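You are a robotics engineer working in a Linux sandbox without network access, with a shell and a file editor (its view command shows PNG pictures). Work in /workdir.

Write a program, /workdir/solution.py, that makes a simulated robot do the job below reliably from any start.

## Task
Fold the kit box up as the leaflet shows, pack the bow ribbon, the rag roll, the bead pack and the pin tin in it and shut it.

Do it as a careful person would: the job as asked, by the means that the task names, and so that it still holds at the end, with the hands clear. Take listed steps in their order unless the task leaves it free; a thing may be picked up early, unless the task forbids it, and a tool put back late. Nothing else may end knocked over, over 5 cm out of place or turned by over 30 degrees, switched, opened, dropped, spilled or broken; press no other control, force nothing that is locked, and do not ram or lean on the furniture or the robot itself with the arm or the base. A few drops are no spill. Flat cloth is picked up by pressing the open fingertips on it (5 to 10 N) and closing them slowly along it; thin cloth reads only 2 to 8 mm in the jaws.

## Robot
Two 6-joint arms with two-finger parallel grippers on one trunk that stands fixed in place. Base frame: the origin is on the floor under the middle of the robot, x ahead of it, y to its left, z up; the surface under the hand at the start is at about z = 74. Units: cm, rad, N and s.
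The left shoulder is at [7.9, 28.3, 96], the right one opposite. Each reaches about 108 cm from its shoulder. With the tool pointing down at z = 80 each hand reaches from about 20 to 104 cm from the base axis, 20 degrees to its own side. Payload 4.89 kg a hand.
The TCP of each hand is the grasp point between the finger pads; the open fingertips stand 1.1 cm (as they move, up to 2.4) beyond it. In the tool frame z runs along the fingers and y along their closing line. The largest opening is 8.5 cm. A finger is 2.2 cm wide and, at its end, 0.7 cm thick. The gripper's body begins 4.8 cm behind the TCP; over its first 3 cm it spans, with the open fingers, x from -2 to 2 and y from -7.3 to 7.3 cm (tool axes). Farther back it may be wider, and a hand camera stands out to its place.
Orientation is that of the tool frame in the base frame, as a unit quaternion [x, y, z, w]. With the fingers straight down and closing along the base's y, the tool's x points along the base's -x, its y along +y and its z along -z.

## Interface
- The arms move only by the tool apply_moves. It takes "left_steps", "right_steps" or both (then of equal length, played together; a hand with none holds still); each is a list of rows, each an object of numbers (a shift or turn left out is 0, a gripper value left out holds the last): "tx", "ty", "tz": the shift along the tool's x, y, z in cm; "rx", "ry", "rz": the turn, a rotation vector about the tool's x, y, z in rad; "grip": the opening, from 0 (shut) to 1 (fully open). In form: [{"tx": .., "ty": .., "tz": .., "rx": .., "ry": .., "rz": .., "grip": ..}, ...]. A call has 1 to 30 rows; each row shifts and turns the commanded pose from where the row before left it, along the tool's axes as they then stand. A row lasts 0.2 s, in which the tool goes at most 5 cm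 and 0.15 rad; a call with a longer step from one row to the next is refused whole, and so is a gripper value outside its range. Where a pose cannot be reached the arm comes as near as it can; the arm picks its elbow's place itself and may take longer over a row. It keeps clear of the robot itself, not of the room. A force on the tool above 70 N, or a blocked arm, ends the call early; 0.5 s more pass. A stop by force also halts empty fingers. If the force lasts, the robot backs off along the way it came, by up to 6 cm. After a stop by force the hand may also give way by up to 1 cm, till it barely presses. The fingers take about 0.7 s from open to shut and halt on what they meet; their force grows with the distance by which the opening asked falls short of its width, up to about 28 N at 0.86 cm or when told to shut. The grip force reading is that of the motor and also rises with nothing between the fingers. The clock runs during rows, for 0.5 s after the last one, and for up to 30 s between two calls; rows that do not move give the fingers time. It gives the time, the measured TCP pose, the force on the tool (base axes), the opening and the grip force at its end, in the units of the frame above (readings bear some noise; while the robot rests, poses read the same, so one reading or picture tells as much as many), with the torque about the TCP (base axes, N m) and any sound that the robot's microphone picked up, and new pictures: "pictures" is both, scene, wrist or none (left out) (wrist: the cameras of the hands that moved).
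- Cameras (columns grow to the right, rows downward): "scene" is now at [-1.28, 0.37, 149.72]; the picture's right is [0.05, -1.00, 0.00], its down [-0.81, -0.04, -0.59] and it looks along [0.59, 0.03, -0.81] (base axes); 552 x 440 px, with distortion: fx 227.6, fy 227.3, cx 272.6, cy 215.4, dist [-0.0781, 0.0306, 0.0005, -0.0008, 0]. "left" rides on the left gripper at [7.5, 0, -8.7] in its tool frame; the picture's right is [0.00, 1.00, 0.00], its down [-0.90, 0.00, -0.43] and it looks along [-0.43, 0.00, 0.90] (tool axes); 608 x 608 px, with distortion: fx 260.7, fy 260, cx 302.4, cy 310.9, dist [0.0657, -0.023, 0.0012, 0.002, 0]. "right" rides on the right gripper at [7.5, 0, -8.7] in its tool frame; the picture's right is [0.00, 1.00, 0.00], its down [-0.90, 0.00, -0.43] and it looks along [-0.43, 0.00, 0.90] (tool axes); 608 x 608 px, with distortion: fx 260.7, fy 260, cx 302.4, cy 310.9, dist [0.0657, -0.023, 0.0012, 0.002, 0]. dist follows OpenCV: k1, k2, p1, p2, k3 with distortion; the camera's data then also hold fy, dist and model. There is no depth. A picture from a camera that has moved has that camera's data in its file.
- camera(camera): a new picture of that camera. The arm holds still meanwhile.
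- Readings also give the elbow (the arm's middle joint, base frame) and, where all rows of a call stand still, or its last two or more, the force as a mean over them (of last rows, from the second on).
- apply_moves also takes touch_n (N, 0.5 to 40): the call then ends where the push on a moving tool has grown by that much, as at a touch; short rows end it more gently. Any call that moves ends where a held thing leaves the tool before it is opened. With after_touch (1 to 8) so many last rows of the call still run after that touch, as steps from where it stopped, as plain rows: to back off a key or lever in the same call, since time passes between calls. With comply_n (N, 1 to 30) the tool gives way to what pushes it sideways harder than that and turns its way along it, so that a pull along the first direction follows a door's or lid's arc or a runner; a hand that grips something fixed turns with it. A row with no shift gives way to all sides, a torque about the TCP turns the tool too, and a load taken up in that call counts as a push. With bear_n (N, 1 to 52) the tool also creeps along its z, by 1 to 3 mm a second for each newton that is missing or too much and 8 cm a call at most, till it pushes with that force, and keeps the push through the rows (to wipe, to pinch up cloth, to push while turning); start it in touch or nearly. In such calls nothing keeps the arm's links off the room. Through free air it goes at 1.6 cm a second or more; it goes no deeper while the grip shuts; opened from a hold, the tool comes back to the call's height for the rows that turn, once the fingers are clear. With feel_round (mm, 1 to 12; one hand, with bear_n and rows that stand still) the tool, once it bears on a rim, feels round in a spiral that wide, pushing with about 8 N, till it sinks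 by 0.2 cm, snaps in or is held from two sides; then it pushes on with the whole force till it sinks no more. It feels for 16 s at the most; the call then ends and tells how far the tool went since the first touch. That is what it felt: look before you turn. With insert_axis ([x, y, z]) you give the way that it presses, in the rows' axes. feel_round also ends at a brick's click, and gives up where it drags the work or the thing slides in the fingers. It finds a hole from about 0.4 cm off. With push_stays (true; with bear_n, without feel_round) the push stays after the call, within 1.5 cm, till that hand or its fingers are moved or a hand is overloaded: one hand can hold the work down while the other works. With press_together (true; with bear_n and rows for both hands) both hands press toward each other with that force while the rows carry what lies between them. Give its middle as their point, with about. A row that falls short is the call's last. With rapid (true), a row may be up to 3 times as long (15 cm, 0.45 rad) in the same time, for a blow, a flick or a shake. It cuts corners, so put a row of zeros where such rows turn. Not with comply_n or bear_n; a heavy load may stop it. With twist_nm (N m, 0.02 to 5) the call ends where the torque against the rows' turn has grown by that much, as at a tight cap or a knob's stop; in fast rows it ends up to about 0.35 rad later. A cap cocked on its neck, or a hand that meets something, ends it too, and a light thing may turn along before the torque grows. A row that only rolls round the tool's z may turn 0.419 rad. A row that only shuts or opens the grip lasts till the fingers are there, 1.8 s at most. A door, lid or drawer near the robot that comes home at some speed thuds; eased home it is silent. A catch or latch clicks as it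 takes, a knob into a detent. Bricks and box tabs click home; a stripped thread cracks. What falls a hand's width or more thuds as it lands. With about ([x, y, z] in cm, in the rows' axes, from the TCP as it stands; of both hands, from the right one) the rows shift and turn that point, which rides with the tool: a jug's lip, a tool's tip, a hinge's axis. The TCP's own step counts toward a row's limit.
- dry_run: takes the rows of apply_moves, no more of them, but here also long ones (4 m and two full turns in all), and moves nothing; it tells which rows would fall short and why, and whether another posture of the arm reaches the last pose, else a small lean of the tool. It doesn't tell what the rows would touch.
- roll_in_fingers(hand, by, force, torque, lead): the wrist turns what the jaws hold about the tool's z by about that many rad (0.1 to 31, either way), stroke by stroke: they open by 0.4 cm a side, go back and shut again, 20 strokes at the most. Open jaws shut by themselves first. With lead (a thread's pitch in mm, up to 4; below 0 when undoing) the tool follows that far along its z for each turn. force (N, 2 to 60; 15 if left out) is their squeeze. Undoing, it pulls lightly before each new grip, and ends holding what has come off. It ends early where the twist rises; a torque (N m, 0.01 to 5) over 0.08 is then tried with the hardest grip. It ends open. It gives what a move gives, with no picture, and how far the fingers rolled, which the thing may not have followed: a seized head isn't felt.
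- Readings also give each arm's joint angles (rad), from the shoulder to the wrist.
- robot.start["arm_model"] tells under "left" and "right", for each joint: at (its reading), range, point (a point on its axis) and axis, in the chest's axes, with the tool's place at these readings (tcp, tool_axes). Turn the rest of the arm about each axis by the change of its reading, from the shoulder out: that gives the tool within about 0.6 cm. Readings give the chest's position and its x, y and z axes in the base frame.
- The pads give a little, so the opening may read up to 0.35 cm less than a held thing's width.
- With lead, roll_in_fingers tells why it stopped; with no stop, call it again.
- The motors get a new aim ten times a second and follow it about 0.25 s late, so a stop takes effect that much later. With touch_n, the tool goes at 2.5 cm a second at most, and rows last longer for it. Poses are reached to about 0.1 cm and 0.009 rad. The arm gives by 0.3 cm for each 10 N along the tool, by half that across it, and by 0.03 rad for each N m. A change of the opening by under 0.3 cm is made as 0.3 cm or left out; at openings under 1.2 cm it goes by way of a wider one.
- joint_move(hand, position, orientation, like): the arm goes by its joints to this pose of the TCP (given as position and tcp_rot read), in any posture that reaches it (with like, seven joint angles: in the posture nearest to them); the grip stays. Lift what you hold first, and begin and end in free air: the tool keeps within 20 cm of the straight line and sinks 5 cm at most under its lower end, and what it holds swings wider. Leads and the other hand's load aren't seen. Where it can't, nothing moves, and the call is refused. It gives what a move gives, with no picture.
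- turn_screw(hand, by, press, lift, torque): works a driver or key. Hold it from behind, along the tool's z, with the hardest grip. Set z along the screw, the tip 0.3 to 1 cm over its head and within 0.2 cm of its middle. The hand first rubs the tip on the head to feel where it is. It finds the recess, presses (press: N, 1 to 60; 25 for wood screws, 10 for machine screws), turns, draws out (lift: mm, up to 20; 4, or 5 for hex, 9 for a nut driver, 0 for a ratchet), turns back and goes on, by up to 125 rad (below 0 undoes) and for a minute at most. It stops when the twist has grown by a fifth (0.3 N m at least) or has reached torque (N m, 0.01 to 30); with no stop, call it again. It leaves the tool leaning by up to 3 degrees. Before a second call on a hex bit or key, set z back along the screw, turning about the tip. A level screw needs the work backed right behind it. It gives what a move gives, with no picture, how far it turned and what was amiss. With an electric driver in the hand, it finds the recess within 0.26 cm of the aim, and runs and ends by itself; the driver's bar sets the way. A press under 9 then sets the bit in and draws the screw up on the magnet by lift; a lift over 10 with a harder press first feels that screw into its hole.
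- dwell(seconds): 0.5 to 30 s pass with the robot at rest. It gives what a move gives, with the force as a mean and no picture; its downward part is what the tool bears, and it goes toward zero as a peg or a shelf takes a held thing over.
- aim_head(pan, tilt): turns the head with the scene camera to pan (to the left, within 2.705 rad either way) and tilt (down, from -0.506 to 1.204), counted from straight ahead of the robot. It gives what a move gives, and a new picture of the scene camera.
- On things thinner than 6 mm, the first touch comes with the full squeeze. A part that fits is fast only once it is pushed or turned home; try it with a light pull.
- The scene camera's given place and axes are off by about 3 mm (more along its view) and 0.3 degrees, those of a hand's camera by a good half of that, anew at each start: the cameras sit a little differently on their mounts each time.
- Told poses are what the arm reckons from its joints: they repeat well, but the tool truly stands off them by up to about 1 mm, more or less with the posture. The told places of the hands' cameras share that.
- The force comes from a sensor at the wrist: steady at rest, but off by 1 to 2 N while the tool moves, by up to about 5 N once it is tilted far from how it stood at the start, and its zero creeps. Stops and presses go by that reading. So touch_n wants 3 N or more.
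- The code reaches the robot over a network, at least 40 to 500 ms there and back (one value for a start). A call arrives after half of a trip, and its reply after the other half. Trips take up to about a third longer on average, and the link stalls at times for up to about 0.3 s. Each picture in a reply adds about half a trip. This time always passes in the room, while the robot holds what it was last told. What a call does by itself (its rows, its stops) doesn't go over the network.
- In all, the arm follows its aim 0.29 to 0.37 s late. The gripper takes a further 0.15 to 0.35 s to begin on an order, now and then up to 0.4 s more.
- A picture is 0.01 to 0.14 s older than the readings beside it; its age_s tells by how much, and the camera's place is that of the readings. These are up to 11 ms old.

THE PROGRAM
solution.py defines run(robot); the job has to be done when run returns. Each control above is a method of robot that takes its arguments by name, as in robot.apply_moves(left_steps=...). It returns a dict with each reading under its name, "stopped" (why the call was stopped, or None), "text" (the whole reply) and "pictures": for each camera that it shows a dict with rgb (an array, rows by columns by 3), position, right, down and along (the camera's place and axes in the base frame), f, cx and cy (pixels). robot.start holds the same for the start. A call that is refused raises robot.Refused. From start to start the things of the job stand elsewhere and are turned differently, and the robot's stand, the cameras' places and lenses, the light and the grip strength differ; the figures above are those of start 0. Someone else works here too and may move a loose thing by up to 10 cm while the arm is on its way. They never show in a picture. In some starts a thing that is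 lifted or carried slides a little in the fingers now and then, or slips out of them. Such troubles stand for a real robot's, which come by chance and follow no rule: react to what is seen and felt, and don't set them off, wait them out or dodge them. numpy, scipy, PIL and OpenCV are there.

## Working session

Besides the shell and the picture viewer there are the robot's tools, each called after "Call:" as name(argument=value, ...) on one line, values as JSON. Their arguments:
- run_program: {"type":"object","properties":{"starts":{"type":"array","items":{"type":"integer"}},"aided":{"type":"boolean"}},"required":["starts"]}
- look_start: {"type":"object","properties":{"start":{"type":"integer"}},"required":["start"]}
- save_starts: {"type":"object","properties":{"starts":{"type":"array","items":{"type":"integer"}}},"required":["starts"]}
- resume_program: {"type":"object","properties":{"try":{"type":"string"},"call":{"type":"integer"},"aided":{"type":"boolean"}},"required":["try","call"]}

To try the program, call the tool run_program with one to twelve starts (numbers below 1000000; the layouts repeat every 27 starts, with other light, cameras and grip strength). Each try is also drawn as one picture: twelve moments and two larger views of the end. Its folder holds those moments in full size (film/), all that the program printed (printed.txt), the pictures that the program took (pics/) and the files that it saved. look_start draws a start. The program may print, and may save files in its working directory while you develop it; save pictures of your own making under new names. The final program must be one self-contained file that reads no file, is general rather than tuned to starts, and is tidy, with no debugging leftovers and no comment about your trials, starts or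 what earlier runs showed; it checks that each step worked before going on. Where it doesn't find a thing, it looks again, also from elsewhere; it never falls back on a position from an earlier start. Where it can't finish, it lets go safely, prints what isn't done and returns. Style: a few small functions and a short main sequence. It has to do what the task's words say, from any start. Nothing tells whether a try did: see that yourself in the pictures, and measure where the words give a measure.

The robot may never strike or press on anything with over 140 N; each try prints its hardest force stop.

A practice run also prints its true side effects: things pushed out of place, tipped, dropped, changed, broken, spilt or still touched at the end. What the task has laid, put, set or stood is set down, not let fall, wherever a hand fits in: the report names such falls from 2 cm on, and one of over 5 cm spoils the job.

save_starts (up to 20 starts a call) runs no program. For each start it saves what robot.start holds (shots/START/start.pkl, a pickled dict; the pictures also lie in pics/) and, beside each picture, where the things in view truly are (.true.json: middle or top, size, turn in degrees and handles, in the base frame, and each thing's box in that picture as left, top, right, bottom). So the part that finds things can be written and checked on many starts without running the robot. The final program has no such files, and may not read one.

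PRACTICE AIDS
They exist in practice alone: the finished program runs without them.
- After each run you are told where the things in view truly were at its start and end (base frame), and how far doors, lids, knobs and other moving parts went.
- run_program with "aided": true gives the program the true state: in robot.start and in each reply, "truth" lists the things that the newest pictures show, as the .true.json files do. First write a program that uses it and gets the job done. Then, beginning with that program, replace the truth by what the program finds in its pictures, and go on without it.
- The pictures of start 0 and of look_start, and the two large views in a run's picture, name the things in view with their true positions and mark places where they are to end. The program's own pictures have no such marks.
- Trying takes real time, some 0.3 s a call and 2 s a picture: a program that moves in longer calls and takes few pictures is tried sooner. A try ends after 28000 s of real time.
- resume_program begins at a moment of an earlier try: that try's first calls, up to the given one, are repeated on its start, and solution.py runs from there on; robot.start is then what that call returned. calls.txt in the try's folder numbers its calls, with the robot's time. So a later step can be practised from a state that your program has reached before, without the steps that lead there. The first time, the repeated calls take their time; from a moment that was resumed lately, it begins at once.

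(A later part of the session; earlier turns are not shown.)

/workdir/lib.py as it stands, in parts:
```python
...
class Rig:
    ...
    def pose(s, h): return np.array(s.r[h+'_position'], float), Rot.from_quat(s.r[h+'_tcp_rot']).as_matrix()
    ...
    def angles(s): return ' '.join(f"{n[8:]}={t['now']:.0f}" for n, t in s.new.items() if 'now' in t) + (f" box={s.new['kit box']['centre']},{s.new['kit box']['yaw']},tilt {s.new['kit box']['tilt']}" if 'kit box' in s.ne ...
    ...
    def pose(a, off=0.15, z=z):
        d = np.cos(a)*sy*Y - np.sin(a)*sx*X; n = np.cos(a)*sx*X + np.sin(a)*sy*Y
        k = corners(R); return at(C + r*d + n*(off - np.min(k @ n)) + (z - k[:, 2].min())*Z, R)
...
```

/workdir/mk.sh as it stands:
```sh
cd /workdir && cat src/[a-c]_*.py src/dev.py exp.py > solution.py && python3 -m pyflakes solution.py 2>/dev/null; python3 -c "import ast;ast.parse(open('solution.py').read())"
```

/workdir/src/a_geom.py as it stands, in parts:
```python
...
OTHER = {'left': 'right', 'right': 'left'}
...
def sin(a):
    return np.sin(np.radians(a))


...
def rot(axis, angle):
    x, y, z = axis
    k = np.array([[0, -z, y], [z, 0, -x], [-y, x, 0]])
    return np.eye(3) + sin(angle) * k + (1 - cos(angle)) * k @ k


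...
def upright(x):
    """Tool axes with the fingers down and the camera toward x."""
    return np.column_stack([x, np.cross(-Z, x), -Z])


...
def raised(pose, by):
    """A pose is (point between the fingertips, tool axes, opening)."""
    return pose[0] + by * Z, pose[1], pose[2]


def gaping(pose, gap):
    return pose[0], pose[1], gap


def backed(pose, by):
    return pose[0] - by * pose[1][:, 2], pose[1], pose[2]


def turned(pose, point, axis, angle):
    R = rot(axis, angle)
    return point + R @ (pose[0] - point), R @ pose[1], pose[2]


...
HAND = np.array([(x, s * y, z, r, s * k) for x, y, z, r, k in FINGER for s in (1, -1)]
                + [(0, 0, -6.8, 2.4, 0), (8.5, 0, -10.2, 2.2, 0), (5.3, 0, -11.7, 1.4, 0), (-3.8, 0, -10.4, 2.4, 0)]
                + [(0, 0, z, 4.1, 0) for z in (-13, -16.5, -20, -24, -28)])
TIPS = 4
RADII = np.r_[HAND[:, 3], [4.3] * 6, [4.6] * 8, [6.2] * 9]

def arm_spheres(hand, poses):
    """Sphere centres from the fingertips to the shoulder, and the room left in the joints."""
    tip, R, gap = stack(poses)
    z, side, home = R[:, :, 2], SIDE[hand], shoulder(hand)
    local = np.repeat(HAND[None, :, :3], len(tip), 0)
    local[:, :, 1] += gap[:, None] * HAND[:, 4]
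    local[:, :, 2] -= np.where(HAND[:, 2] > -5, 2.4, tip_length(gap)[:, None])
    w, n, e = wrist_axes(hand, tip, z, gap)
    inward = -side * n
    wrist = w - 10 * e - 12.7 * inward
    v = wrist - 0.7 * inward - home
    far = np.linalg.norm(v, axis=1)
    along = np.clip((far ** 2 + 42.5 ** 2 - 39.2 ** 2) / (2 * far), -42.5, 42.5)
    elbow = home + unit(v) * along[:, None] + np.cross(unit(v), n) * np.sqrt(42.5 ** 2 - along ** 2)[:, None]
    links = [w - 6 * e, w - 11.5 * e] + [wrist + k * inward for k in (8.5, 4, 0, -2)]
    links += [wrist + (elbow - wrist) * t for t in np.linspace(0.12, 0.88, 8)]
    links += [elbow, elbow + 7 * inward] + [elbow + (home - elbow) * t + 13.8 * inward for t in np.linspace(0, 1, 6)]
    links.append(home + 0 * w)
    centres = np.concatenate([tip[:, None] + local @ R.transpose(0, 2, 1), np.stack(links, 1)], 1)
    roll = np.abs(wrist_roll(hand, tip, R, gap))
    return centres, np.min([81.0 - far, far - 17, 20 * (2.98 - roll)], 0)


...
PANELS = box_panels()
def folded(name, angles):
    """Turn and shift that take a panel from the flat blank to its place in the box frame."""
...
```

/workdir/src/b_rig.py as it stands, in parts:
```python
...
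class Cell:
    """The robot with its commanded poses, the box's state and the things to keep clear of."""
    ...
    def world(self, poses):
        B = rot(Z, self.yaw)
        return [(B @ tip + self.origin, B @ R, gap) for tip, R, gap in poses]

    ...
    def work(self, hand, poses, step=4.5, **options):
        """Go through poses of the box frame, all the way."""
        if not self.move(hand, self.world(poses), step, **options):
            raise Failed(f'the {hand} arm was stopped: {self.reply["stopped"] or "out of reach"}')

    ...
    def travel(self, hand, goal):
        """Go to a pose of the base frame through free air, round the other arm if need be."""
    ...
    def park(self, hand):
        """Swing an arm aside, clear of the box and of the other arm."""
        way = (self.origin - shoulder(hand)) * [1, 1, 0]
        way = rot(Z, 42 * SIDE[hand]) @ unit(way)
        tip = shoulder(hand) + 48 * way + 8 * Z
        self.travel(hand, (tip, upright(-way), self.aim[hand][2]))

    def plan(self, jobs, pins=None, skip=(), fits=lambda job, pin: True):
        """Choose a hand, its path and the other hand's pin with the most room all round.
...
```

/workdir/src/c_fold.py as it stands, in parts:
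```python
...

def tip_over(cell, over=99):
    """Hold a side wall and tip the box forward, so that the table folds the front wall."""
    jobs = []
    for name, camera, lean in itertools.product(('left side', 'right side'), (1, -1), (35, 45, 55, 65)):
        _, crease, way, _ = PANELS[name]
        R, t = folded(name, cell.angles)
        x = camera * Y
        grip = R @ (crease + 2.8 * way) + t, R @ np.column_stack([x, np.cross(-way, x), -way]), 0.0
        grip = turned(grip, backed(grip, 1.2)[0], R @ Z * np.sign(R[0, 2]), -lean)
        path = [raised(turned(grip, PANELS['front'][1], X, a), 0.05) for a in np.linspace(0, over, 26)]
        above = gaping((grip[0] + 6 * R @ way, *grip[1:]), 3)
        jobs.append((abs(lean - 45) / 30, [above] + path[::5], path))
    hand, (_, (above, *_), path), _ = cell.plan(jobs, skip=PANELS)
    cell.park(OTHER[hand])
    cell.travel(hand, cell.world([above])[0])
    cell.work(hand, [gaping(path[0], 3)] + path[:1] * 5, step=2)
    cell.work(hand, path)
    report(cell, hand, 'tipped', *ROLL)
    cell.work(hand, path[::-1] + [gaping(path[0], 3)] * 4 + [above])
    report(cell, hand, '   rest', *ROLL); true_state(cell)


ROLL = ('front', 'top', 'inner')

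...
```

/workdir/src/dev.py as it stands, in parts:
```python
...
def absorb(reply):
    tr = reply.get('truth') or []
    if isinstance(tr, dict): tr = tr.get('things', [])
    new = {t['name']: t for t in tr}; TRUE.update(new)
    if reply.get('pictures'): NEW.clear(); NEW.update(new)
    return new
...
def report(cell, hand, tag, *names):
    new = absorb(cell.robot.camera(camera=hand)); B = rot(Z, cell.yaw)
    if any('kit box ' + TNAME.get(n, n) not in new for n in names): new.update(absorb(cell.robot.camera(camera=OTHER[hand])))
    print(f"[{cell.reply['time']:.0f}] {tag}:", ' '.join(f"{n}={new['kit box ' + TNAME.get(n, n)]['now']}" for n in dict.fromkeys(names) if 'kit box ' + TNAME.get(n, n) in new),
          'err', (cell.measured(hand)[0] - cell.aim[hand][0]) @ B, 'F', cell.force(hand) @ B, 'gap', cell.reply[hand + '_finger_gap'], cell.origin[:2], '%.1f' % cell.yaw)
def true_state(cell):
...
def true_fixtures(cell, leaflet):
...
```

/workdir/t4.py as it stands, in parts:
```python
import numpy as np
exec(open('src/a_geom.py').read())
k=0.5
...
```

Call:
resume_program(try="052_start14", call=233, aided=true)

```text
start 14: the program ran to its end; ended at 632 s after 3 calls; force stops 0; side effects: kit flap is still touched; kit right side is still touched; picture: runs/053_start14/film.png
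truly, at the start (base frame, cm): kit box middle [69.3, -9.6, 74.1], turned -134.0 degrees; bow ribbon middle [44.9, 9.8, 76.1], turned -54.0 degrees; kit box inside top [69.4, -9.7, 74.3], turned -134.0 degrees; rag roll middle [51.8, 14.8, 76.2], turned -54.0 degrees; bead pack middle [58.5, 19.6, 76.1], turned -54.0 degrees; pin tin middle [65.2, 24.4, 76.0], turned -54.0 degrees; kit box right front ear middle [52.0, -10.7, 74.1], turned to -0.0 degrees (shut 90.0, open 0.0); kit box right side middle [60.4, -18.8, 74.1], turned to -0.0 degrees (shut 90.0, open 0.0); kit box front wall middle [60.8, -1.4, 74.1], turned to -0.0 degrees (shut 90.0, open 0.0); kit box wall top middle [58.6, 0.7, 74.1], turned to -0.0 degrees (shut 90.0, open 0.0); kit box right back ear middle [68.9, -26.9, 74.1], turned to 0.0 degrees (shut 90.0, open 0.0); goods board middle [55.1, 17.1, 74.4], turned -54.0 degrees; kit box inner wall middle [56.5, 2.7, 74.1], turned to -0.0 degrees (shut 90.0, open 0.0); kit box back wall middle [77.8, -17.8, 74.1], turned to -0.0 degrees (shut 90.0, open 0.0); kit box left front ear middle [69.7, 7.8, 74.1], turned to -0.0 degrees (shut 90.0, open 0.0); kit box left side middle [78.2, -0.3, 74.1], turned to 0.0 degrees (shut 90.0, open 0.0)
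truly, at the end (base frame, cm): kit box middle [67.1, -8.2, 74.1], turned -135.0 degrees; bow ribbon middle [44.9, 10.0, 76.1], turned -53.0 degrees; kit box inside top [67.2, -8.3, 74.3], turned -135.0 degrees; rag roll middle [51.7, 15.1, 76.2], turned -54.0 degrees; bead pack middle [58.3, 19.9, 76.1], turned -54.0 degrees; pin tin middle [65.1, 24.8, 76.0], turned -54.0 degrees; kit box lid flap middle [88.4, -29.3, 75.7], turned to 142.0 degrees (shut 90.0, open 0.0); kit box lid middle [83.5, -24.4, 74.2], turned to 0.5 degrees (shut 90.0, open 0.0); kit box right lid wing middle [77.0, -31.5, 76.3], turned to 91.9 degrees (shut 90.0, open 0.0); kit box left lid wing middle [90.5, -17.8, 76.3], turned to 91.5 degrees (shut 90.0, open 0.0); kit box back wall middle [75.5, -16.5, 74.1], turned to 0.1 degrees (shut 90.0, open 0.0); kit box left back ear middle [78.9, -9.6, 76.8], turned to 79.1 degrees (shut 90.0, open 0.0); kit box right side middle [59.9, -15.4, 76.8], turned to 89.7 degrees (shut 90.0, open 0.0); kit box left side middle [74.2, -1.0, 76.8], turned to 89.7 degrees (shut 90.0, open 0.0); kit box wall top middle [60.8, -2.0, 79.4], turned to 93.8 degrees (shut 90.0, open 0.0); kit box front wall middle [60.5, -1.7, 76.8], turned to 89.5 degrees (shut 90.0, open 0.0)
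truly, parts that move: kit box right front ear turns from 90 (shut) to 0 (open) degrees: -0 at the start, -0 to 89.6 on the way, 89.6 at the end; kit box right side turns from 90 (shut) to 0 (open) degrees: -0 at the start, -0 to 89.7 on the way, 89.7 at the end; kit box front wall turns from 90 (shut) to 0 (open) degrees: -0 at the start, -0 to 89.5 on the way, 89.5 at the end; kit box wall top turns from 90 (shut) to 0 (open) degrees: -0 at the start, -0 to 94 on the way, 93.8 at the end; kit box right back ear turns from 90 (shut) to 0 (open) degrees: 0 at the start, 0 to 79.4 on the way, 79.2 at the end; kit box inner wall turns from 90 (shut) to 0 (open) degrees: -0 at the start, -0 to 85.4 on the way, 85.4 at the end; kit box back wall turns from 90 (shut) to 0 (open) degrees: -0 at the start, -0.1 to 0.1 on the way, 0.1 at the end; kit box left front ear turns from 90 (shut) to 0 (open) degrees: -0 at the start, -0 to -0 on the way, -0 at the end
time: 629.9
left_position: [53.88, 44.04, 106.38]
left_tcp_rot: [-0.019, 1.0, 0.001, 0.002]
left_wrist_force: [-0.3, 0.3, -0.5]
left_wrist_torque: [-0.06, -0.08, 0.0]
left_finger_gap: 2.99
left_finger_force: 0.1
left_joint angles: [-0.326, -0.058, 0.0, 1.831, 1.778, 1.571, -0.286]
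left_elbow: [3.89, 40.57, 138.42]
right_position: [86.69, -27.58, 77.44]
right_tcp_rot: [0.815, 0.342, 0.184, 0.43]
right_wrist_force: [-3.0, -1.6, 0.3]
right_wrist_torque: [0.31, -0.01, 0.25]
right_finger_gap: 0.35
right_finger_force: 7.6
right_joint angles: [0.216, 1.11, 0.0, 1.337, 3.128, 2.332, 2.283]
right_elbow: [43.01, -33.1, 114.92]
right joints allow a turn about the tool's z of: [0.698, -5.236]
the right forearm leant on something, up to 17 N
chest position: [-0.04, 0.01, 95.99]
chest axes: [[1.0, 0.0, 0.0004], [0.0, 1.0, 0.0], [-0.0004, 0.0, 1.0]]
head pan, tilt: [0.019, 0.901]
[13.96]
[[ 78.97 -20.1   84.75   4.1 ]
 [ 76.89 -18.09  86.72   4.1 ]
 [ 74.81 -16.08  88.69   4.1 ]
 [ 72.43 -13.78  90.94   4.1 ]
 [ 70.06 -11.48  93.19   4.1 ]
 [ 67.76 -14.67  87.27   4.3 ]
 [ 63.59 -15.59  83.81   4.3 ]
 [ 65.63 -19.44  84.75   4.3 ]
 [ 66.6  -23.83  84.75   4.3 ]
 [ 67.46 -27.74  84.75   4.3 ]
 [ 67.89 -29.69  84.75   4.3 ]
 [ 64.55 -28.47  88.37   4.6 ]
 [ 61.91 -29.12  91.65   4.6 ]
 [ 59.27 -29.78  94.92   4.6 ]
 [ 56.63 -30.44  98.2    4.6 ]
 [ 54.   -31.1  101.47   4.6 ]
 [ 51.36 -31.76 104.75   4.6 ]
 [ 48.72 -32.42 108.02   4.6 ]
 [ 46.08 -33.08 111.3    4.6 ]
 [ 43.17 -33.81 114.92   6.2 ]
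 [ 41.66 -26.97 114.92   6.2 ]
 [ 40.2  -20.33 114.92   6.2 ]
 [ 32.76 -21.97 111.13   6.2 ]
 [ 25.33 -23.61 107.35   6.2 ]
 [ 17.9  -25.25 103.57   6.2 ]
 [ 10.46 -26.89  99.78   6.2 ]
 [  3.03 -28.52  96.     6.2 ]
 [  6.   -42.    96.     6.2 ]]
```

```bash
cd /workdir && ls runs/053_start14 runs/053_start14/pics | tail -12
```

```text
film.png
pics
printed.txt
solution.py

runs/053_start14/pics:
281_scene.json
281_scene.png
282_right.json
282_right.png
283_left.json
283_left.png
```

View /workdir/runs/053_start14/film.png

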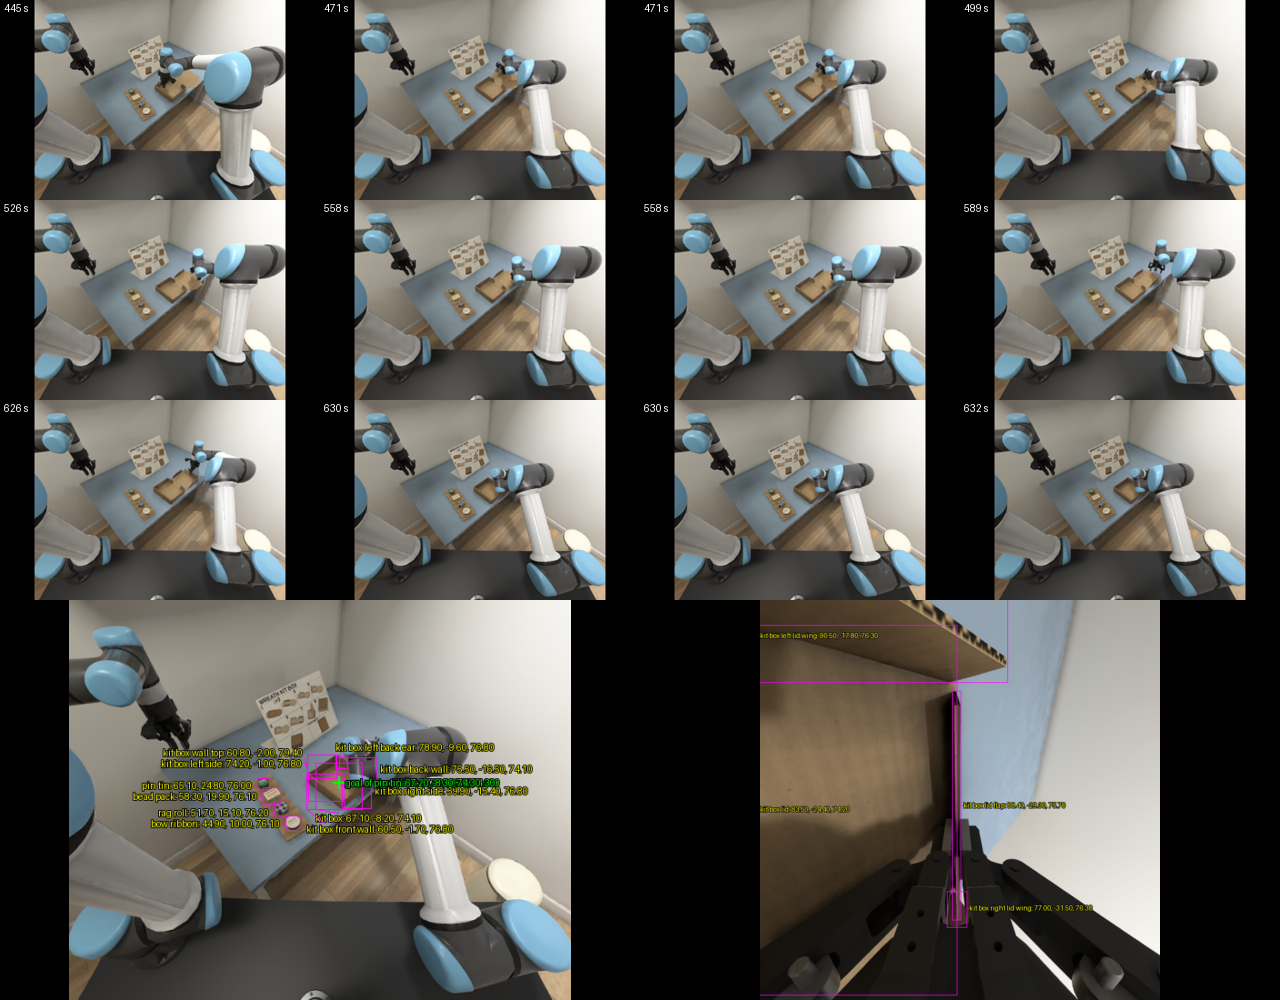

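```bash
cd /workdir && python3 - <<'E'
import re
p='src/a_geom.py'; s=open(p).read()
s=s.replace("RADII = np.r_[HAND[:, 3], [4.3] * 6, [4.6] * 8, [6.2] * 9]","RADII = np.r_[HAND[:, 3], 4.3, 5.0, 4.3, 4.3, 4.3, 5.0, [4.6] * 8, [6.2] * 9]")
s=s.replace("links = [w - 6 * e, w - 11.5 * e] + [wrist + k * inward for k in (8.5, 4, 0, -2)]","links = [w - 6.5 * e, w - 13 * e] + [wrist + k * inward for k in (10, 5.5, 1, -3)]")
open(p,'w').write(s)
E
cat > exp.py <<'E'
LEAD, SINK, TILT, EDGE = 0.4, 0.5, 146, 1.7
LID = ('back', 'lid', 'flap', 'left wing', 'right wing')
def slid(cell):
    import copy
    c = copy.copy(cell); c.angles = dict(cell.angles); true_state(c); print('      slid', ((c.origin - cell.origin) @ rot(Z, cell.yaw))[:2], '%.1f' % (c.yaw - cell.yaw))

def carried(pose, name, angles):
    R, t = folded(name, angles)
    return R @ pose[0] + t, R @ pose[1], pose[2]

def raise_lid(cell, way):
    jobs = []
    for s, camera, lean, y in itertools.product((1, -1), (1, -1), (30, 40, 50, 60), (21, 23, 25)):
        grip = np.array([9.7 * s, y, 0.6 + 1.1 * sin(lean)]), rot(X, -lean) @ upright(camera * Y), 0.0
        path = [raised(carried(grip, 'lid', {'back': b, 'lid': l}), 0.05) for b, l in way]
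        jobs.append((0, [backed(gaping(grip, 3), 7)] + path[::4] + path[-1:], path, (s, camera, lean, y)))
    hand, (_, (above, *_), path, info), _ = cell.plan(jobs, skip=LID); print(info)
    cell.park(OTHER[hand])
    cell.travel(hand, cell.world([above])[0])
    cell.work(hand, [gaping(path[0], 3)] + path[:1] * 5, step=2)
    for i in range(0, len(path), 5):
        cell.work(hand, path[i:i + 5]); print(way[min(i + 4, len(way) - 1)]); report(cell, hand, 'up', *LID)
    for _ in range(3):
        cell.robot.dwell(seconds=30); print(cell.robot.dwell(seconds=1)[hand + '_wrist_torque'])
    k = int(len(path) * 0.55)
    free = gaping(path[k], 3)
    cell.work(hand, path[:k:-1] + [free] * 4 + [backed(free, 7)])
    report(cell, hand, 'rest', *LID); slid(cell)

def run(robot):
    cell = Cell(robot); absorb(robot.start); absorb(robot.camera(camera='scene')); true_state(cell); true_fixtures(cell, (103.5, 10.9, -40))
    print(cell.angles, cell.origin, cell.yaw)
    cell.angles.update({n: 89.7 for n in PANELS if 'side' in n or 'front' in n}); cell.angles.update({'top': 92, 'inner': 87, 'left back ear': 79, 'right back ear': 79})
    cell.fixtures = cell.fixtures[np.linalg.norm(cell.fixtures - cell.origin, axis=1) > 12]
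    raise_lid(cell, np.linspace((0, 0), (70, 50), 30))
    absorb(robot.camera(camera='scene'))
E
sh mk.sh
```

```text
(no output)
```

Call:
resume_program(try="052_start14", call=273, aided=true)

```text
start 14: the program ran to its end; ended at 876 s after 27 calls; force stops 0; side effects: none; picture: runs/054_start14/film.png
truly, at the start (base frame, cm): kit box middle [69.3, -9.6, 74.1], turned -134.0 degrees; bow ribbon middle [44.9, 9.8, 76.1], turned -54.0 degrees; kit box inside top [69.4, -9.7, 74.3], turned -134.0 degrees; rag roll middle [51.8, 14.8, 76.2], turned -54.0 degrees; bead pack middle [58.5, 19.6, 76.1], turned -54.0 degrees; pin tin middle [65.2, 24.4, 76.0], turned -54.0 degrees; kit box right front ear middle [52.0, -10.7, 74.1], turned to -0.0 degrees (shut 90.0, open 0.0); kit box right side middle [60.4, -18.8, 74.1], turned to -0.0 degrees (shut 90.0, open 0.0); kit box front wall middle [60.8, -1.4, 74.1], turned to -0.0 degrees (shut 90.0, open 0.0); kit box wall top middle [58.6, 0.7, 74.1], turned to -0.0 degrees (shut 90.0, open 0.0); kit box right back ear middle [68.9, -26.9, 74.1], turned to 0.0 degrees (shut 90.0, open 0.0); goods board middle [55.1, 17.1, 74.4], turned -54.0 degrees; kit box inner wall middle [56.5, 2.7, 74.1], turned to -0.0 degrees (shut 90.0, open 0.0); kit box back wall middle [77.8, -17.8, 74.1], turned to -0.0 degrees (shut 90.0, open 0.0); kit box left front ear middle [69.7, 7.8, 74.1], turned to -0.0 degrees (shut 90.0, open 0.0); kit box left side middle [78.2, -0.3, 74.1], turned to 0.0 degrees (shut 90.0, open 0.0)
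truly, at the end (base frame, cm): kit box middle [65.2, -6.3, 74.2], turned -135.0 degrees; bow ribbon middle [65.4, -11.5, 75.6], turned -44.0 degrees; kit box inside top [65.3, -6.4, 74.3], turned -135.0 degrees; rag roll middle [60.3, -6.5, 75.6], turned -44.0 degrees; bead pack middle [70.5, -6.3, 75.5], turned -44.0 degrees; pin tin middle [65.2, -1.2, 75.4], turned -44.0 degrees; kit box right lid wing middle [72.9, -27.4, 81.4], turned to 90.2 degrees (shut 90.0, open 0.0); kit box lid flap middle [84.2, -25.0, 86.5], turned to 93.5 degrees (shut 90.0, open 0.0); kit box right back ear middle [66.7, -18.0, 76.8], turned to 80.1 degrees (shut 90.0, open 0.0); kit box lid middle [80.4, -21.2, 79.5], turned to 38.3 degrees (shut 90.0, open 0.0); kit box back wall middle [73.6, -14.6, 74.2], turned to -0.2 degrees (shut 90.0, open 0.0); kit box right side middle [58.1, -13.6, 76.8], turned to 89.6 degrees (shut 90.0, open 0.0); kit box left lid wing middle [86.4, -13.6, 81.4], turned to 91.3 degrees (shut 90.0, open 0.0); kit box left back ear middle [77.0, -7.7, 76.8], turned to 80.0 degrees (shut 90.0, open 0.0); kit box wall top middle [58.9, -0.1, 79.4], turned to 93.5 degrees (shut 90.0, open 0.0); kit box left side middle [72.3, 0.9, 76.8], turned to 89.6 degrees (shut 90.0, open 0.0)
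truly, parts that move: kit box right front ear turns from 90 (shut) to 0 (open) degrees: -0 at the start, -0 to 89.6 on the way, 89.6 at the end; kit box right side turns from 90 (shut) to 0 (open) degrees: -0 at the start, -0 to 89.7 on the way, 89.6 at the end; kit box front wall turns from 90 (shut) to 0 (open) degrees: -0 at the start, -0 to 89.5 on the way, 89.5 at the end; kit box wall top turns from 90 (shut) to 0 (open) degrees: -0 at the start, -0 to 93.8 on the way, 93.5 at the end; kit box right back ear turns from 90 (shut) to 0 (open) degrees: 0 at the start, 0 to 91.9 on the way, 80.1 at the end; kit box inner wall turns from 90 (shut) to 0 (open) degrees: -0 at the start, -0 to -0 on the way, -0 at the end; kit box back wall turns from 90 (shut) to 0 (open) degrees: -0 at the start, -0.2 to 13.9 on the way, -0.2 at the end; kit box left front ear turns from 90 (shut) to 0 (open) degrees: -0 at the start, -0 to -0 on the way, -0 at the end
{'base': 0.0, 'front': 89.5, 'top': 93.8, 'inner': 0.0, 'back': 0.0, 'lid': -0.0, 'flap': 0.0, 'left side': 89.6, 'left wing': 91.5, 'left front ear': 0.0, 'left back ear': 79.1, 'right side': 89.6, 'right wing': 0.0, 'right front ear': 0.0, 'right back ear': 79.2} [66.99 -7.95 74.  ] -134.62203413379822
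   plan right room 1.9
(1, 1, 40, 25)
[9.66 6.9 ]
[756] up: back=7.6 lid=7.9 flap=93.6 left wing=91.5 right wing=90.3 err [ 0.14 -0.02 -0.08] F [-0.63  1.63 -1.2 ] gap 0.29 [66.99 -7.95] -134.6
[21.72 15.52]
[759] up: back=13.7 lid=21.0 flap=93.6 left wing=91.5 right wing=90.0 err [ 0.06  0.   -0.1 ] F [-0.42  0.71 -0.8 ] gap 0.33 [66.99 -7.95] -134.6
[33.79 24.14]
[762] up: back=13.8 lid=39.4 flap=93.6 left wing=91.5 right wing=89.9 err [ 0.06 -0.02 -0.03] F [0.43 0.7  0.1 ] gap 0.33 [66.99 -7.95] -134.6
[45.86 32.76]
[765] up: back=13.3 lid=58.2 flap=93.6 left wing=91.5 right wing=89.1 err [ 0.09 -0.02 -0.05] F [1.06 0.63 0.  ] gap 0.33 [66.99 -7.95] -134.6
[57.93 41.38]
[768] up: back=12.3 lid=78.1 flap=93.6 left wing=91.5 right wing=88.0 err [ 0.12  0.   -0.02] F [1.7  0.84 0.2 ] gap 0.29 [66.99 -7.95] -134.6
[70. 50.]
[770] up: back=13.4 lid=91.3 flap=93.6 left wing=91.5 right wing=88.4 err [0.08 0.07 0.02] F [1.93 3.17 1.9 ] gap 0.33 [66.99 -7.95] -134.6
[0.18, 0.16, 0.29]
[0.18, 0.13, 0.3]
[0.21, 0.16, 0.3]
[874] rest: back=-0.2 lid=38.3 flap=93.5 left wing=91.3 right wing=90.2 err [ 0.04 -0.04 -0.02] F [ 0.14  0.42 -0.3 ] gap 2.99 [66.99 -7.95] -134.6
      slid [ 0.12 -2.4 ] 0.2
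```

```bash
cd /workdir && sed -n 232,252p runs/052_start14/calls.txt | cut -c1-150; cat runs/047_start14/printed.txt | tail -8 | cut -c1-220
```

```text
232 626.2 s camera
233 629.9 s apply_moves
234 630.3 s camera
235 635.1 s apply_moves
236 635.5 s camera
237 638.1 s apply_moves
238 643.4 s apply_moves
239 643.8 s camera
240 647.1 s apply_moves
241 647.6 s camera
242 654.4 s apply_moves
243 655.6 s apply_moves
244 656.1 s camera
245 657.6 s apply_moves
246 664.7 s apply_moves
247 666.6 s dwell
248 669.4 s apply_moves
249 671.5 s dwell
250 674.6 s apply_moves
251 678.1 s apply_moves
252 679.4 s apply_moves
[237] roll: left back ear=147.7 left side=86.0 err [0.06 0.05 0.1 ] F [0.24 1.2  1.6 ] gap 0.33 [69.4  -9.93] -133.8
[242]    rest: left back ear=80.2 left side=85.2 err [ 0.02 -0.01  0.04] F [ 0.08  0.35 -0.5 ] gap 2.99 [69.4  -9.93] -133.8
   plan right room 6.1
[259] roll: right back ear=148.9 right side=85.9 err [0.02 0.   0.02] F [-0.57  0.13  0.3 ] gap 0.29 [69.31 -9.48] -135.8
[264]    rest: right back ear=80.3 right side=85.3 err [ 0.05 -0.02  0.02] F [ 0.13  0.57 -0.3 ] gap 2.99 [69.31 -9.48] -135.8
   plan right room 4.0
[284] tipped: front=80.3 top=-0.0 inner=-0.1 err [-0.1  -0.05  1.02] F [ 6.49 -2.29 22.4 ] gap 0.33 [69.06 -9.44] -134.7
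[293]    rest: front=38.8 top=0.0 inner=-0.0 err [0.01 0.16 0.1 ] F [-0.48  2.05 -0.8 ] gap 2.99 [69.06 -9.44] -134.7
```

```bash
cd /workdir && python3 - <<'E'
p='src/c_fold.py'; s=open(p).read()
a=s.index('def tip_over'); b=s.index("ROLL = (")
s=s[:a]+'''def tip_over(cell, wall, over=94):
    """Hold a side wall and tip the box onto its front or back wall, so that the table folds that wall."""
    _, pivot, ahead, _ = PANELS[wall]
    axis, jobs = np.cross(Z, ahead), []
    for name, camera, lean, at in itertools.product(('left side', 'right side'), (1, -1), (25, 35, 45, 55), AT):
        _, crease, way, _ = PANELS[name]
        R, t = folded(name, cell.angles)
        x = camera * Y
        grip = R @ (crease + DEEP * way + at * ahead) + t, R @ np.column_stack([x, np.cross(-way, x), -way]), 0.0
        grip = turned(grip, backed(grip, 1.2)[0], R @ Z * np.sign(R[0, 2] * axis[0]), -lean)
        path = [raised(turned(grip, pivot, axis, a), 0.05) for a in np.linspace(0, over, 26)]
        above = gaping((grip[0] + 6 * R @ way, *grip[1:]), 3)
        jobs.append((abs(lean - 45) / 30, [above] + path[::5], path, (name, camera, lean, at)))
    hand, (_, (above, *_), path, info), _ = cell.plan(jobs, skip=[n for n in PANELS if 'side' in n or 'ear' in n]); print(info)
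    cell.park(OTHER[hand])
    cell.travel(hand, cell.world([above])[0])
    cell.work(hand, [gaping(path[0], 3)] + path[:1] * 5, step=2)
    for i in range(1, 26, 5):
        cell.work(hand, path[i:i + 5]); report(cell, hand, 'tipped %.0f' % (over * (i + 4) / 25), wall, 'lid', 'left back ear')
    cell.robot.dwell(seconds=20)
    cell.work(hand, path[::-1] + [gaping(path[0], 3)] * 4 + [above])
    report(cell, hand, '   rest', wall, 'lid', 'left side', 'right side'); true_state(cell)


'''+s[b:]
open(p,'w').write(s)
E
cat > exp.py <<'E'
LEAD, SINK, TILT, EDGE = 0.4, 0.5, 146, 1.7
AT, DEEP = (0,), 1.8
def run(robot):
    cell = Cell(robot); absorb(robot.start); absorb(robot.camera(camera='scene')); true_state(cell); true_fixtures(cell, (103.5, 10.9, -40))
    cell.angles.update({n: 89.7 for n in PANELS if 'side' in n or 'front' in n}); cell.angles.update({'top': 92, 'inner': 87, 'left back ear': 79, 'right back ear': 79, 'flap': 94, 'right wing': 91})
    tip_over(cell, 'back')
    print(cell.origin, cell.yaw)
    absorb(robot.camera(camera='scene'))
E
sh mk.sh
```

```text
(no output)
```

Call:
resume_program(try="052_start14", call=244, aided=true)

```text
start 14: the program crashed; ended at 668 s after 3 calls; force stops 0; side effects: none; picture: runs/055_start14/film.png
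truly, at the start (base frame, cm): kit box middle [69.3, -9.6, 74.1], turned -134.0 degrees; bow ribbon middle [44.9, 9.8, 76.1], turned -54.0 degrees; kit box inside top [69.4, -9.7, 74.3], turned -134.0 degrees; rag roll middle [51.8, 14.8, 76.2], turned -54.0 degrees; bead pack middle [58.5, 19.6, 76.1], turned -54.0 degrees; pin tin middle [65.2, 24.4, 76.0], turned -54.0 degrees; kit box right front ear middle [52.0, -10.7, 74.1], turned to -0.0 degrees (shut 90.0, open 0.0); kit box right side middle [60.4, -18.8, 74.1], turned to -0.0 degrees (shut 90.0, open 0.0); kit box front wall middle [60.8, -1.4, 74.1], turned to -0.0 degrees (shut 90.0, open 0.0); kit box wall top middle [58.6, 0.7, 74.1], turned to -0.0 degrees (shut 90.0, open 0.0); kit box right back ear middle [68.9, -26.9, 74.1], turned to 0.0 degrees (shut 90.0, open 0.0); goods board middle [55.1, 17.1, 74.4], turned -54.0 degrees; kit box inner wall middle [56.5, 2.7, 74.1], turned to -0.0 degrees (shut 90.0, open 0.0); kit box back wall middle [77.8, -17.8, 74.1], turned to -0.0 degrees (shut 90.0, open 0.0); kit box left front ear middle [69.7, 7.8, 74.1], turned to -0.0 degrees (shut 90.0, open 0.0); kit box left side middle [78.2, -0.3, 74.1], turned to 0.0 degrees (shut 90.0, open 0.0)
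truly, at the end (base frame, cm): kit box middle [67.0, -7.9, 74.1], turned -135.0 degrees; bow ribbon middle [44.9, 10.0, 76.1], turned -53.0 degrees; kit box inside top [67.1, -8.1, 74.3], turned -135.0 degrees; rag roll middle [51.7, 15.1, 76.2], turned -54.0 degrees; bead pack middle [58.3, 19.9, 76.1], turned -54.0 degrees; pin tin middle [65.1, 24.8, 76.0], turned -54.0 degrees; kit box wall top middle [60.7, -1.7, 79.4], turned to 93.8 degrees (shut 90.0, open 0.0); kit box front wall middle [60.4, -1.5, 76.8], turned to 89.5 degrees (shut 90.0, open 0.0); goods board middle [54.9, 17.4, 74.4], turned -54.0 degrees; kit box right side middle [59.8, -15.2, 76.8], turned to 89.6 degrees (shut 90.0, open 0.0)
truly, parts that move: kit box right front ear turns from 90 (shut) to 0 (open) degrees: -0 at the start, -0 to -0 on the way, -0 at the end; kit box right side turns from 90 (shut) to 0 (open) degrees: -0 at the start, -0 to 89.7 on the way, 89.6 at the end; kit box front wall turns from 90 (shut) to 0 (open) degrees: -0 at the start, -0 to 89.5 on the way, 89.5 at the end; kit box wall top turns from 90 (shut) to 0 (open) degrees: -0 at the start, -0 to 93.8 on the way, 93.8 at the end; kit box right back ear turns from 90 (shut) to 0 (open) degrees: 0 at the start, 0 to 79.2 on the way, 79.2 at the end; kit box inner wall turns from 90 (shut) to 0 (open) degrees: -0 at the start, -0 to -0 on the way, -0 at the end; kit box back wall turns from 90 (shut) to 0 (open) degrees: -0 at the start, -0 to 0.1 on the way, -0 at the end; kit box left front ear turns from 90 (shut) to 0 (open) degrees: -0 at the start, -0 to -0 on the way, -0 at the end
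   few truths 2
   plan right room 2.7
('left side', -1, 35, 0)
   ! right right hand out of reach, approached as far as the arm can: row 27 (row 27: the arm would meet the robot's body; short by 1.1 cm and 0.035 rad) | stops so far: 1 | stopped in row 27 (right hand): the arm was blocked (arm near the robot's body); the commanded pose is now the measured one
Traceback (most recent call last):
  File "solution.py", line 621, in run
    tip_over(cell, 'back')
    ~~~~~~~~^^^^^^^^^^^^^^
  File "solution.py", line 527, in tip_over
    cell.travel(hand, cell.world([above])[0])
    ~~~~~~~~~~~^^^^^^^^^^^^^^^^^^^^^^^^^^^^^^
  File "solution.py", line 322, in travel
    raise Failed(f'the {hand} arm was stopped on its way')
<run_path>.Failed: the right arm was stopped on its way
```

```bash
cd /workdir && python3 - <<'E'
import json,glob
for f in sorted(glob.glob('runs/055_start14/*')): print(f)
E
tail -3 runs/055_start14/calls.txt
```

```text
runs/055_start14/calls.txt
runs/055_start14/film
runs/055_start14/film.png
runs/055_start14/pics
runs/055_start14/printed.txt
runs/055_start14/solution.py
245 656.7 s camera
246 661.1 s apply_moves
247 667.5 s apply_moves
```

View /workdir/runs/055_start14/film.png

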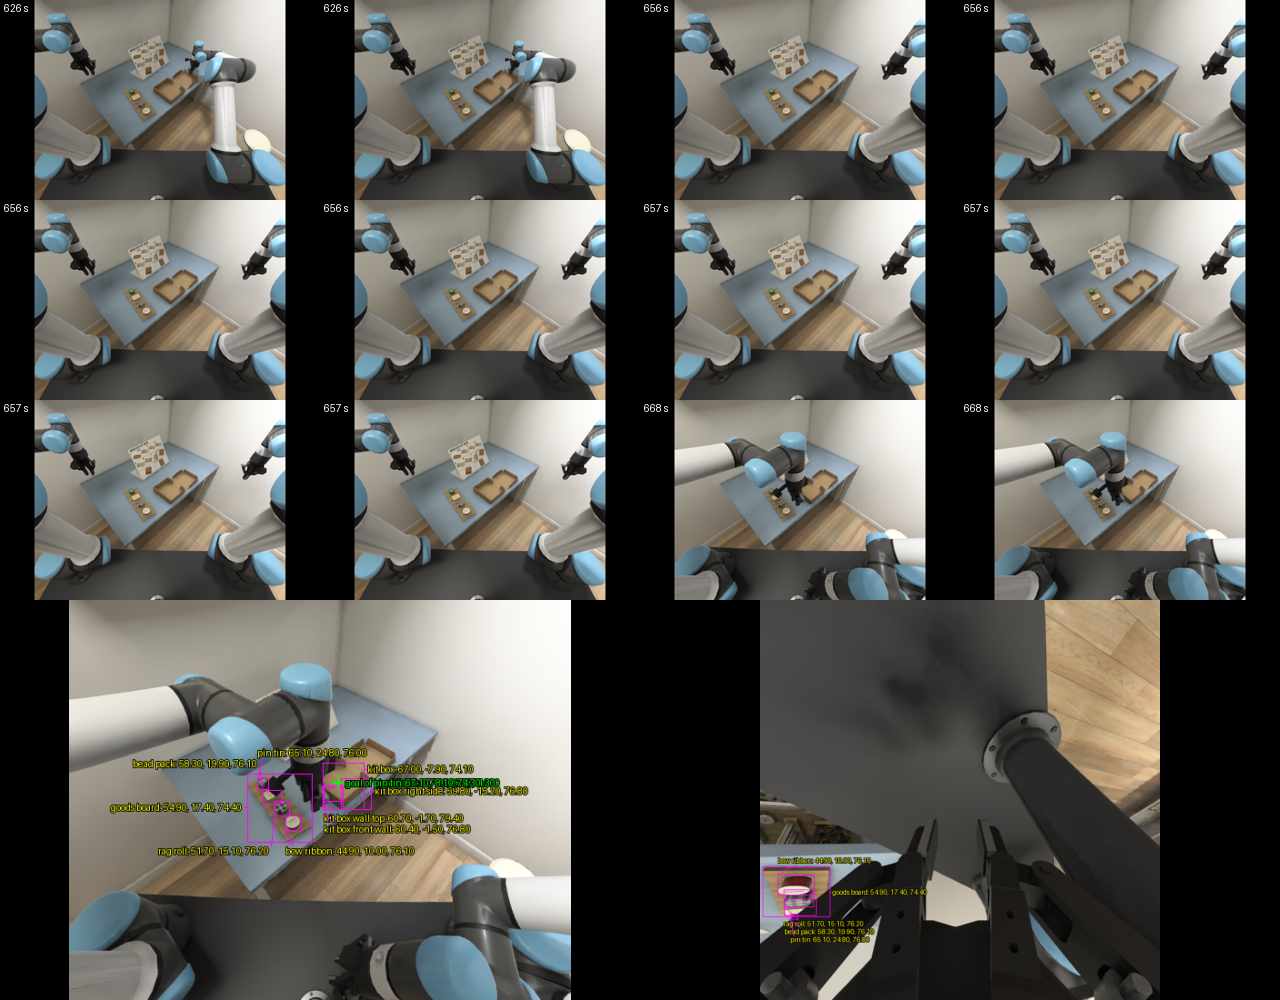

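```bash
cd /workdir && sed -i "s/    tip_over(cell, 'back')/    cell.origin = np.array([66.99, -7.95, 74]); cell.yaw = -134.6\n    tip_over(cell, 'back')/" exp.py && sh mk.sh
```

```text
(no output)
```

Call:
resume_program(try="052_start14", call=244, aided=true)

```text
start 14: the program ran to its end; ended at 716 s after 24 calls; force stops 0; side effects: none; picture: runs/056_start14/film.png
truly, at the start (base frame, cm): kit box middle [69.3, -9.6, 74.1], turned -134.0 degrees; bow ribbon middle [44.9, 9.8, 76.1], turned -54.0 degrees; kit box inside top [69.4, -9.7, 74.3], turned -134.0 degrees; rag roll middle [51.8, 14.8, 76.2], turned -54.0 degrees; bead pack middle [58.5, 19.6, 76.1], turned -54.0 degrees; pin tin middle [65.2, 24.4, 76.0], turned -54.0 degrees; kit box right front ear middle [52.0, -10.7, 74.1], turned to -0.0 degrees (shut 90.0, open 0.0); kit box right side middle [60.4, -18.8, 74.1], turned to -0.0 degrees (shut 90.0, open 0.0); kit box front wall middle [60.8, -1.4, 74.1], turned to -0.0 degrees (shut 90.0, open 0.0); kit box wall top middle [58.6, 0.7, 74.1], turned to -0.0 degrees (shut 90.0, open 0.0); kit box right back ear middle [68.9, -26.9, 74.1], turned to 0.0 degrees (shut 90.0, open 0.0); goods board middle [55.1, 17.1, 74.4], turned -54.0 degrees; kit box inner wall middle [56.5, 2.7, 74.1], turned to -0.0 degrees (shut 90.0, open 0.0); kit box back wall middle [77.8, -17.8, 74.1], turned to -0.0 degrees (shut 90.0, open 0.0); kit box left front ear middle [69.7, 7.8, 74.1], turned to -0.0 degrees (shut 90.0, open 0.0); kit box left side middle [78.2, -0.3, 74.1], turned to 0.0 degrees (shut 90.0, open 0.0)
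truly, at the end (base frame, cm): kit box middle [67.2, -8.3, 74.1], turned -135.0 degrees; bow ribbon middle [44.9, 10.0, 76.1], turned -53.0 degrees; kit box inside top [67.4, -8.4, 74.3], turned -135.0 degrees; rag roll middle [51.7, 15.1, 76.2], turned -54.0 degrees; bead pack middle [58.3, 19.9, 76.1], turned -54.0 degrees; pin tin middle [65.1, 24.8, 76.0], turned -54.0 degrees; kit box right side middle [60.0, -15.5, 76.8], turned to 89.9 degrees (shut 90.0, open 0.0); kit box right front ear middle [55.9, -7.1, 76.8], turned to 89.6 degrees (shut 90.0, open 0.0); kit box right back ear middle [68.7, -20.0, 76.8], turned to 79.6 degrees (shut 90.0, open 0.0); kit box wall top middle [61.0, -2.0, 79.4], turned to 93.5 degrees (shut 90.0, open 0.0); kit box inner wall middle [61.3, -2.3, 76.8], turned to 85.7 degrees (shut 90.0, open 0.0); kit box front wall middle [60.8, -1.8, 76.8], turned to 89.5 degrees (shut 90.0, open 0.0); kit box back wall middle [75.6, -16.7, 74.3], turned to 2.9 degrees (shut 90.0, open 0.0); kit box left back ear middle [79.0, -9.8, 76.8], turned to 79.5 degrees (shut 90.0, open 0.0); kit box left side middle [74.4, -1.1, 76.8], turned to 89.6 degrees (shut 90.0, open 0.0); kit box right lid wing middle [76.7, -31.4, 77.7], turned to 91.8 degrees (shut 90.0, open 0.0)
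truly, parts that move: kit box right front ear turns from 90 (shut) to 0 (open) degrees: -0 at the start, -0 to 89.6 on the way, 89.6 at the end; kit box right side turns from 90 (shut) to 0 (open) degrees: -0 at the start, -0 to 89.9 on the way, 89.9 at the end; kit box front wall turns from 90 (shut) to 0 (open) degrees: -0 at the start, -0 to 89.5 on the way, 89.5 at the end; kit box wall top turns from 90 (shut) to 0 (open) degrees: -0 at the start, -0 to 93.8 on the way, 93.5 at the end; kit box right back ear turns from 90 (shut) to 0 (open) degrees: 0 at the start, 0 to 81.1 on the way, 79.6 at the end; kit box inner wall turns from 90 (shut) to 0 (open) degrees: -0 at the start, -0 to 85.7 on the way, 85.7 at the end; kit box back wall turns from 90 (shut) to 0 (open) degrees: -0 at the start, -0 to 17.8 on the way, 2.9 at the end; kit box left front ear turns from 90 (shut) to 0 (open) degrees: -0 at the start, -0 to -0 on the way, -0 at the end
   few truths 2
   plan right room 2.7
('right side', -1, 35, 0)
[670] tipped 19: back=12.9 lid=3.7 left back ear=79.1 err [0.09 0.02 0.05] F [-0.01 -1.27  1.5 ] gap 0.33 [66.99 -7.95] -134.6
[672] tipped 38: back=14.8 left back ear=79.3 err [ 0.13 -0.04  0.02] F [-0.85 -0.42  1.  ] gap 0.33 [66.99 -7.95] -134.6
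[676] tipped 56: back=15.9 left back ear=79.7 err [0.07 0.02 0.06] F [-0.56  0.43  0.  ] gap 0.33 [66.99 -7.95] -134.6
[680] tipped 75: back=17.0 left back ear=80.2 err [0.16 0.06 0.06] F [-0.63  0.5   1.2 ] gap 0.33 [66.99 -7.95] -134.6
[683] tipped 94: back=17.8 left back ear=80.6 err [ 0.15 -0.03 -0.03] F [-1.34  0.79  1.5 ] gap 0.33 [66.99 -7.95] -134.6
[714]    rest: back=2.9 left side=89.6 right side=89.9 err [ 0.1   0.12 -0.07] F [ 0.57 -0.   -0.3 ] gap 2.99 [66.99 -7.95] -134.6
[67.24 -8.31 74.  ] -135.0843001716119
```

```bash
cd /workdir && ls runs/056_start14/pics/*.png && python3 - <<'E'
import glob,cv2,numpy as np
fs=sorted(glob.glob('runs/056_start14/pics/*_right.png'))[-6:]
ims=[cv2.resize(cv2.imread(f),(400,400)) for f in fs]
cv2.imwrite('m1.png',np.vstack([np.hstack(ims[:3]),np.hstack(ims[3:6])]))
E
```

```text
runs/056_start14/pics/294_scene.png
runs/056_start14/pics/295_scene.png
runs/056_start14/pics/300_right.png
runs/056_start14/pics/302_right.png
runs/056_start14/pics/303_left.png
runs/056_start14/pics/305_right.png
runs/056_start14/pics/306_left.png
runs/056_start14/pics/308_right.png
runs/056_start14/pics/309_left.png
runs/056_start14/pics/311_right.png
runs/056_start14/pics/312_left.png
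runs/056_start14/pics/317_right.png
runs/056_start14/pics/318_left.png
runs/056_start14/pics/319_scene.png
```

View /workdir/m1.png

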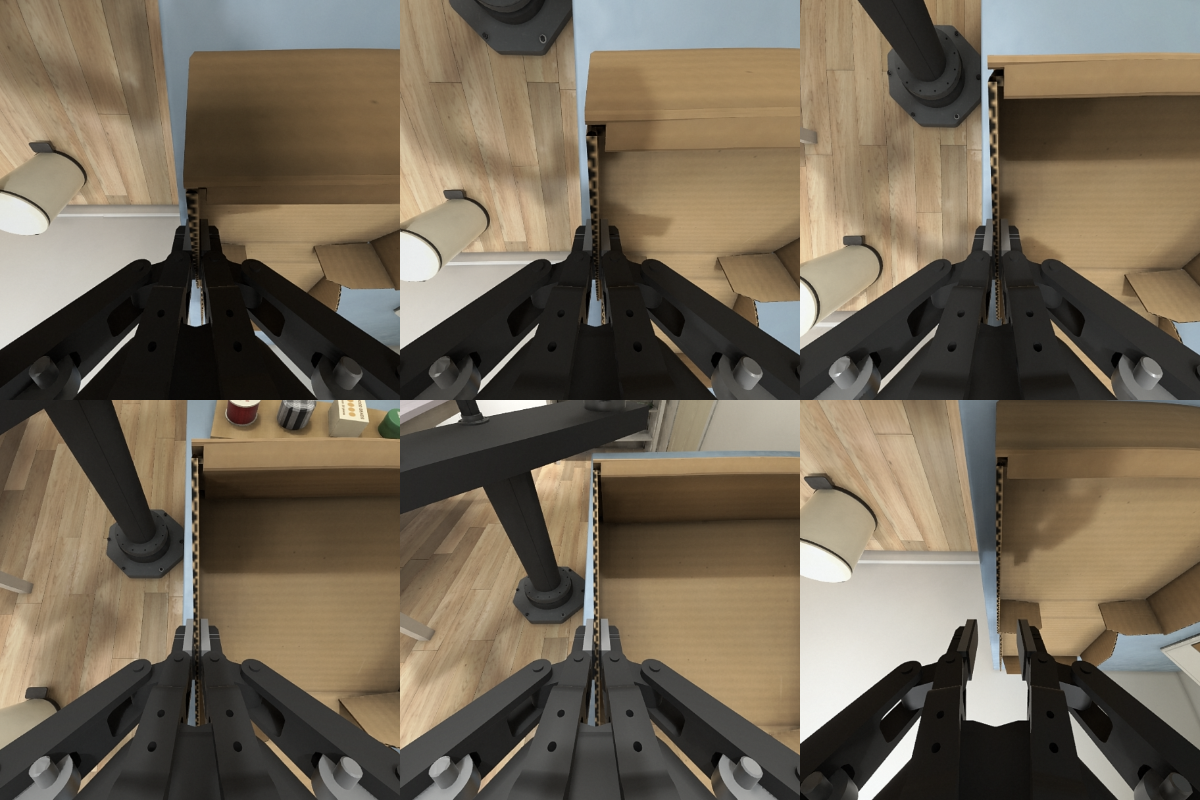

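```bash
cd /workdir && cat > exp.py <<'E'
LEAD, SINK, TILT, EDGE = 0.4, 0.5, 146, 1.7
def trial(cell, deep, lean, at, over):
    _, pivot, ahead, _ = PANELS['back']; axis = np.cross(Z, ahead); hand = 'right'; camera = -1
    _, crease, way, _ = PANELS['right side']
    R, t = folded('right side', cell.angles)
    x = camera * Y
    grip = R @ (crease + deep * way + at * ahead) + t, R @ np.column_stack([x, np.cross(-way, x), -way]), 0.0
    grip = turned(grip, backed(grip, 1.2)[0], R @ Z * np.sign(R[0, 2] * axis[0]), -lean)
    path = [raised(turned(grip, pivot, axis, a), 0.05) for a in np.linspace(0, over, 10)]
    above = gaping((grip[0] + 6 * R @ way, *grip[1:]), 3)
    cell.travel(hand, cell.world([above])[0])
    cell.work(hand, [gaping(path[0], 3)] + path[:1] * 5, step=2); f = cell.reply['right_finger_force']; t0 = np.array(cell.reply['right_wrist_torque'])
    cell.work(hand, path); report(cell, hand, f'{deep} {lean} {at} {over} f {f} {cell.reply["right_finger_force"]} tq {(np.array(cell.reply["right_wrist_torque"]) - t0) @ rot(Z, cell.yaw)}', 'back')
    cell.work(hand, path[::-1] + [gaping(path[0], 3)] * 4 + [above])

def run(robot):
    cell = Cell(robot); absorb(robot.start); absorb(robot.camera(camera='scene')); true_state(cell); true_fixtures(cell, (103.5, 10.9, -40))
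    cell.angles.update({n: 89.7 for n in PANELS if 'side' in n or 'front' in n}); cell.angles.update({'top': 92, 'inner': 87, 'left back ear': 79, 'right back ear': 79, 'flap': 94, 'right wing': 91})
    cell.origin = np.array([66.99, -7.95, 74]); cell.yaw = -134.6
    for deep, lean, at in ((3.6, 45, 0), (2.8, 45, 0), (1.8, 45, 0), (2.8, 20, 0), (1.8, 20, 0), (1.0, 20, 0), (2.8, 45, 5), (1.8, 45, 5), (2.8, 60, 3)):
        trial(cell, deep, lean, at, 30)
E
sh mk.sh
```

```text
(no output)
```

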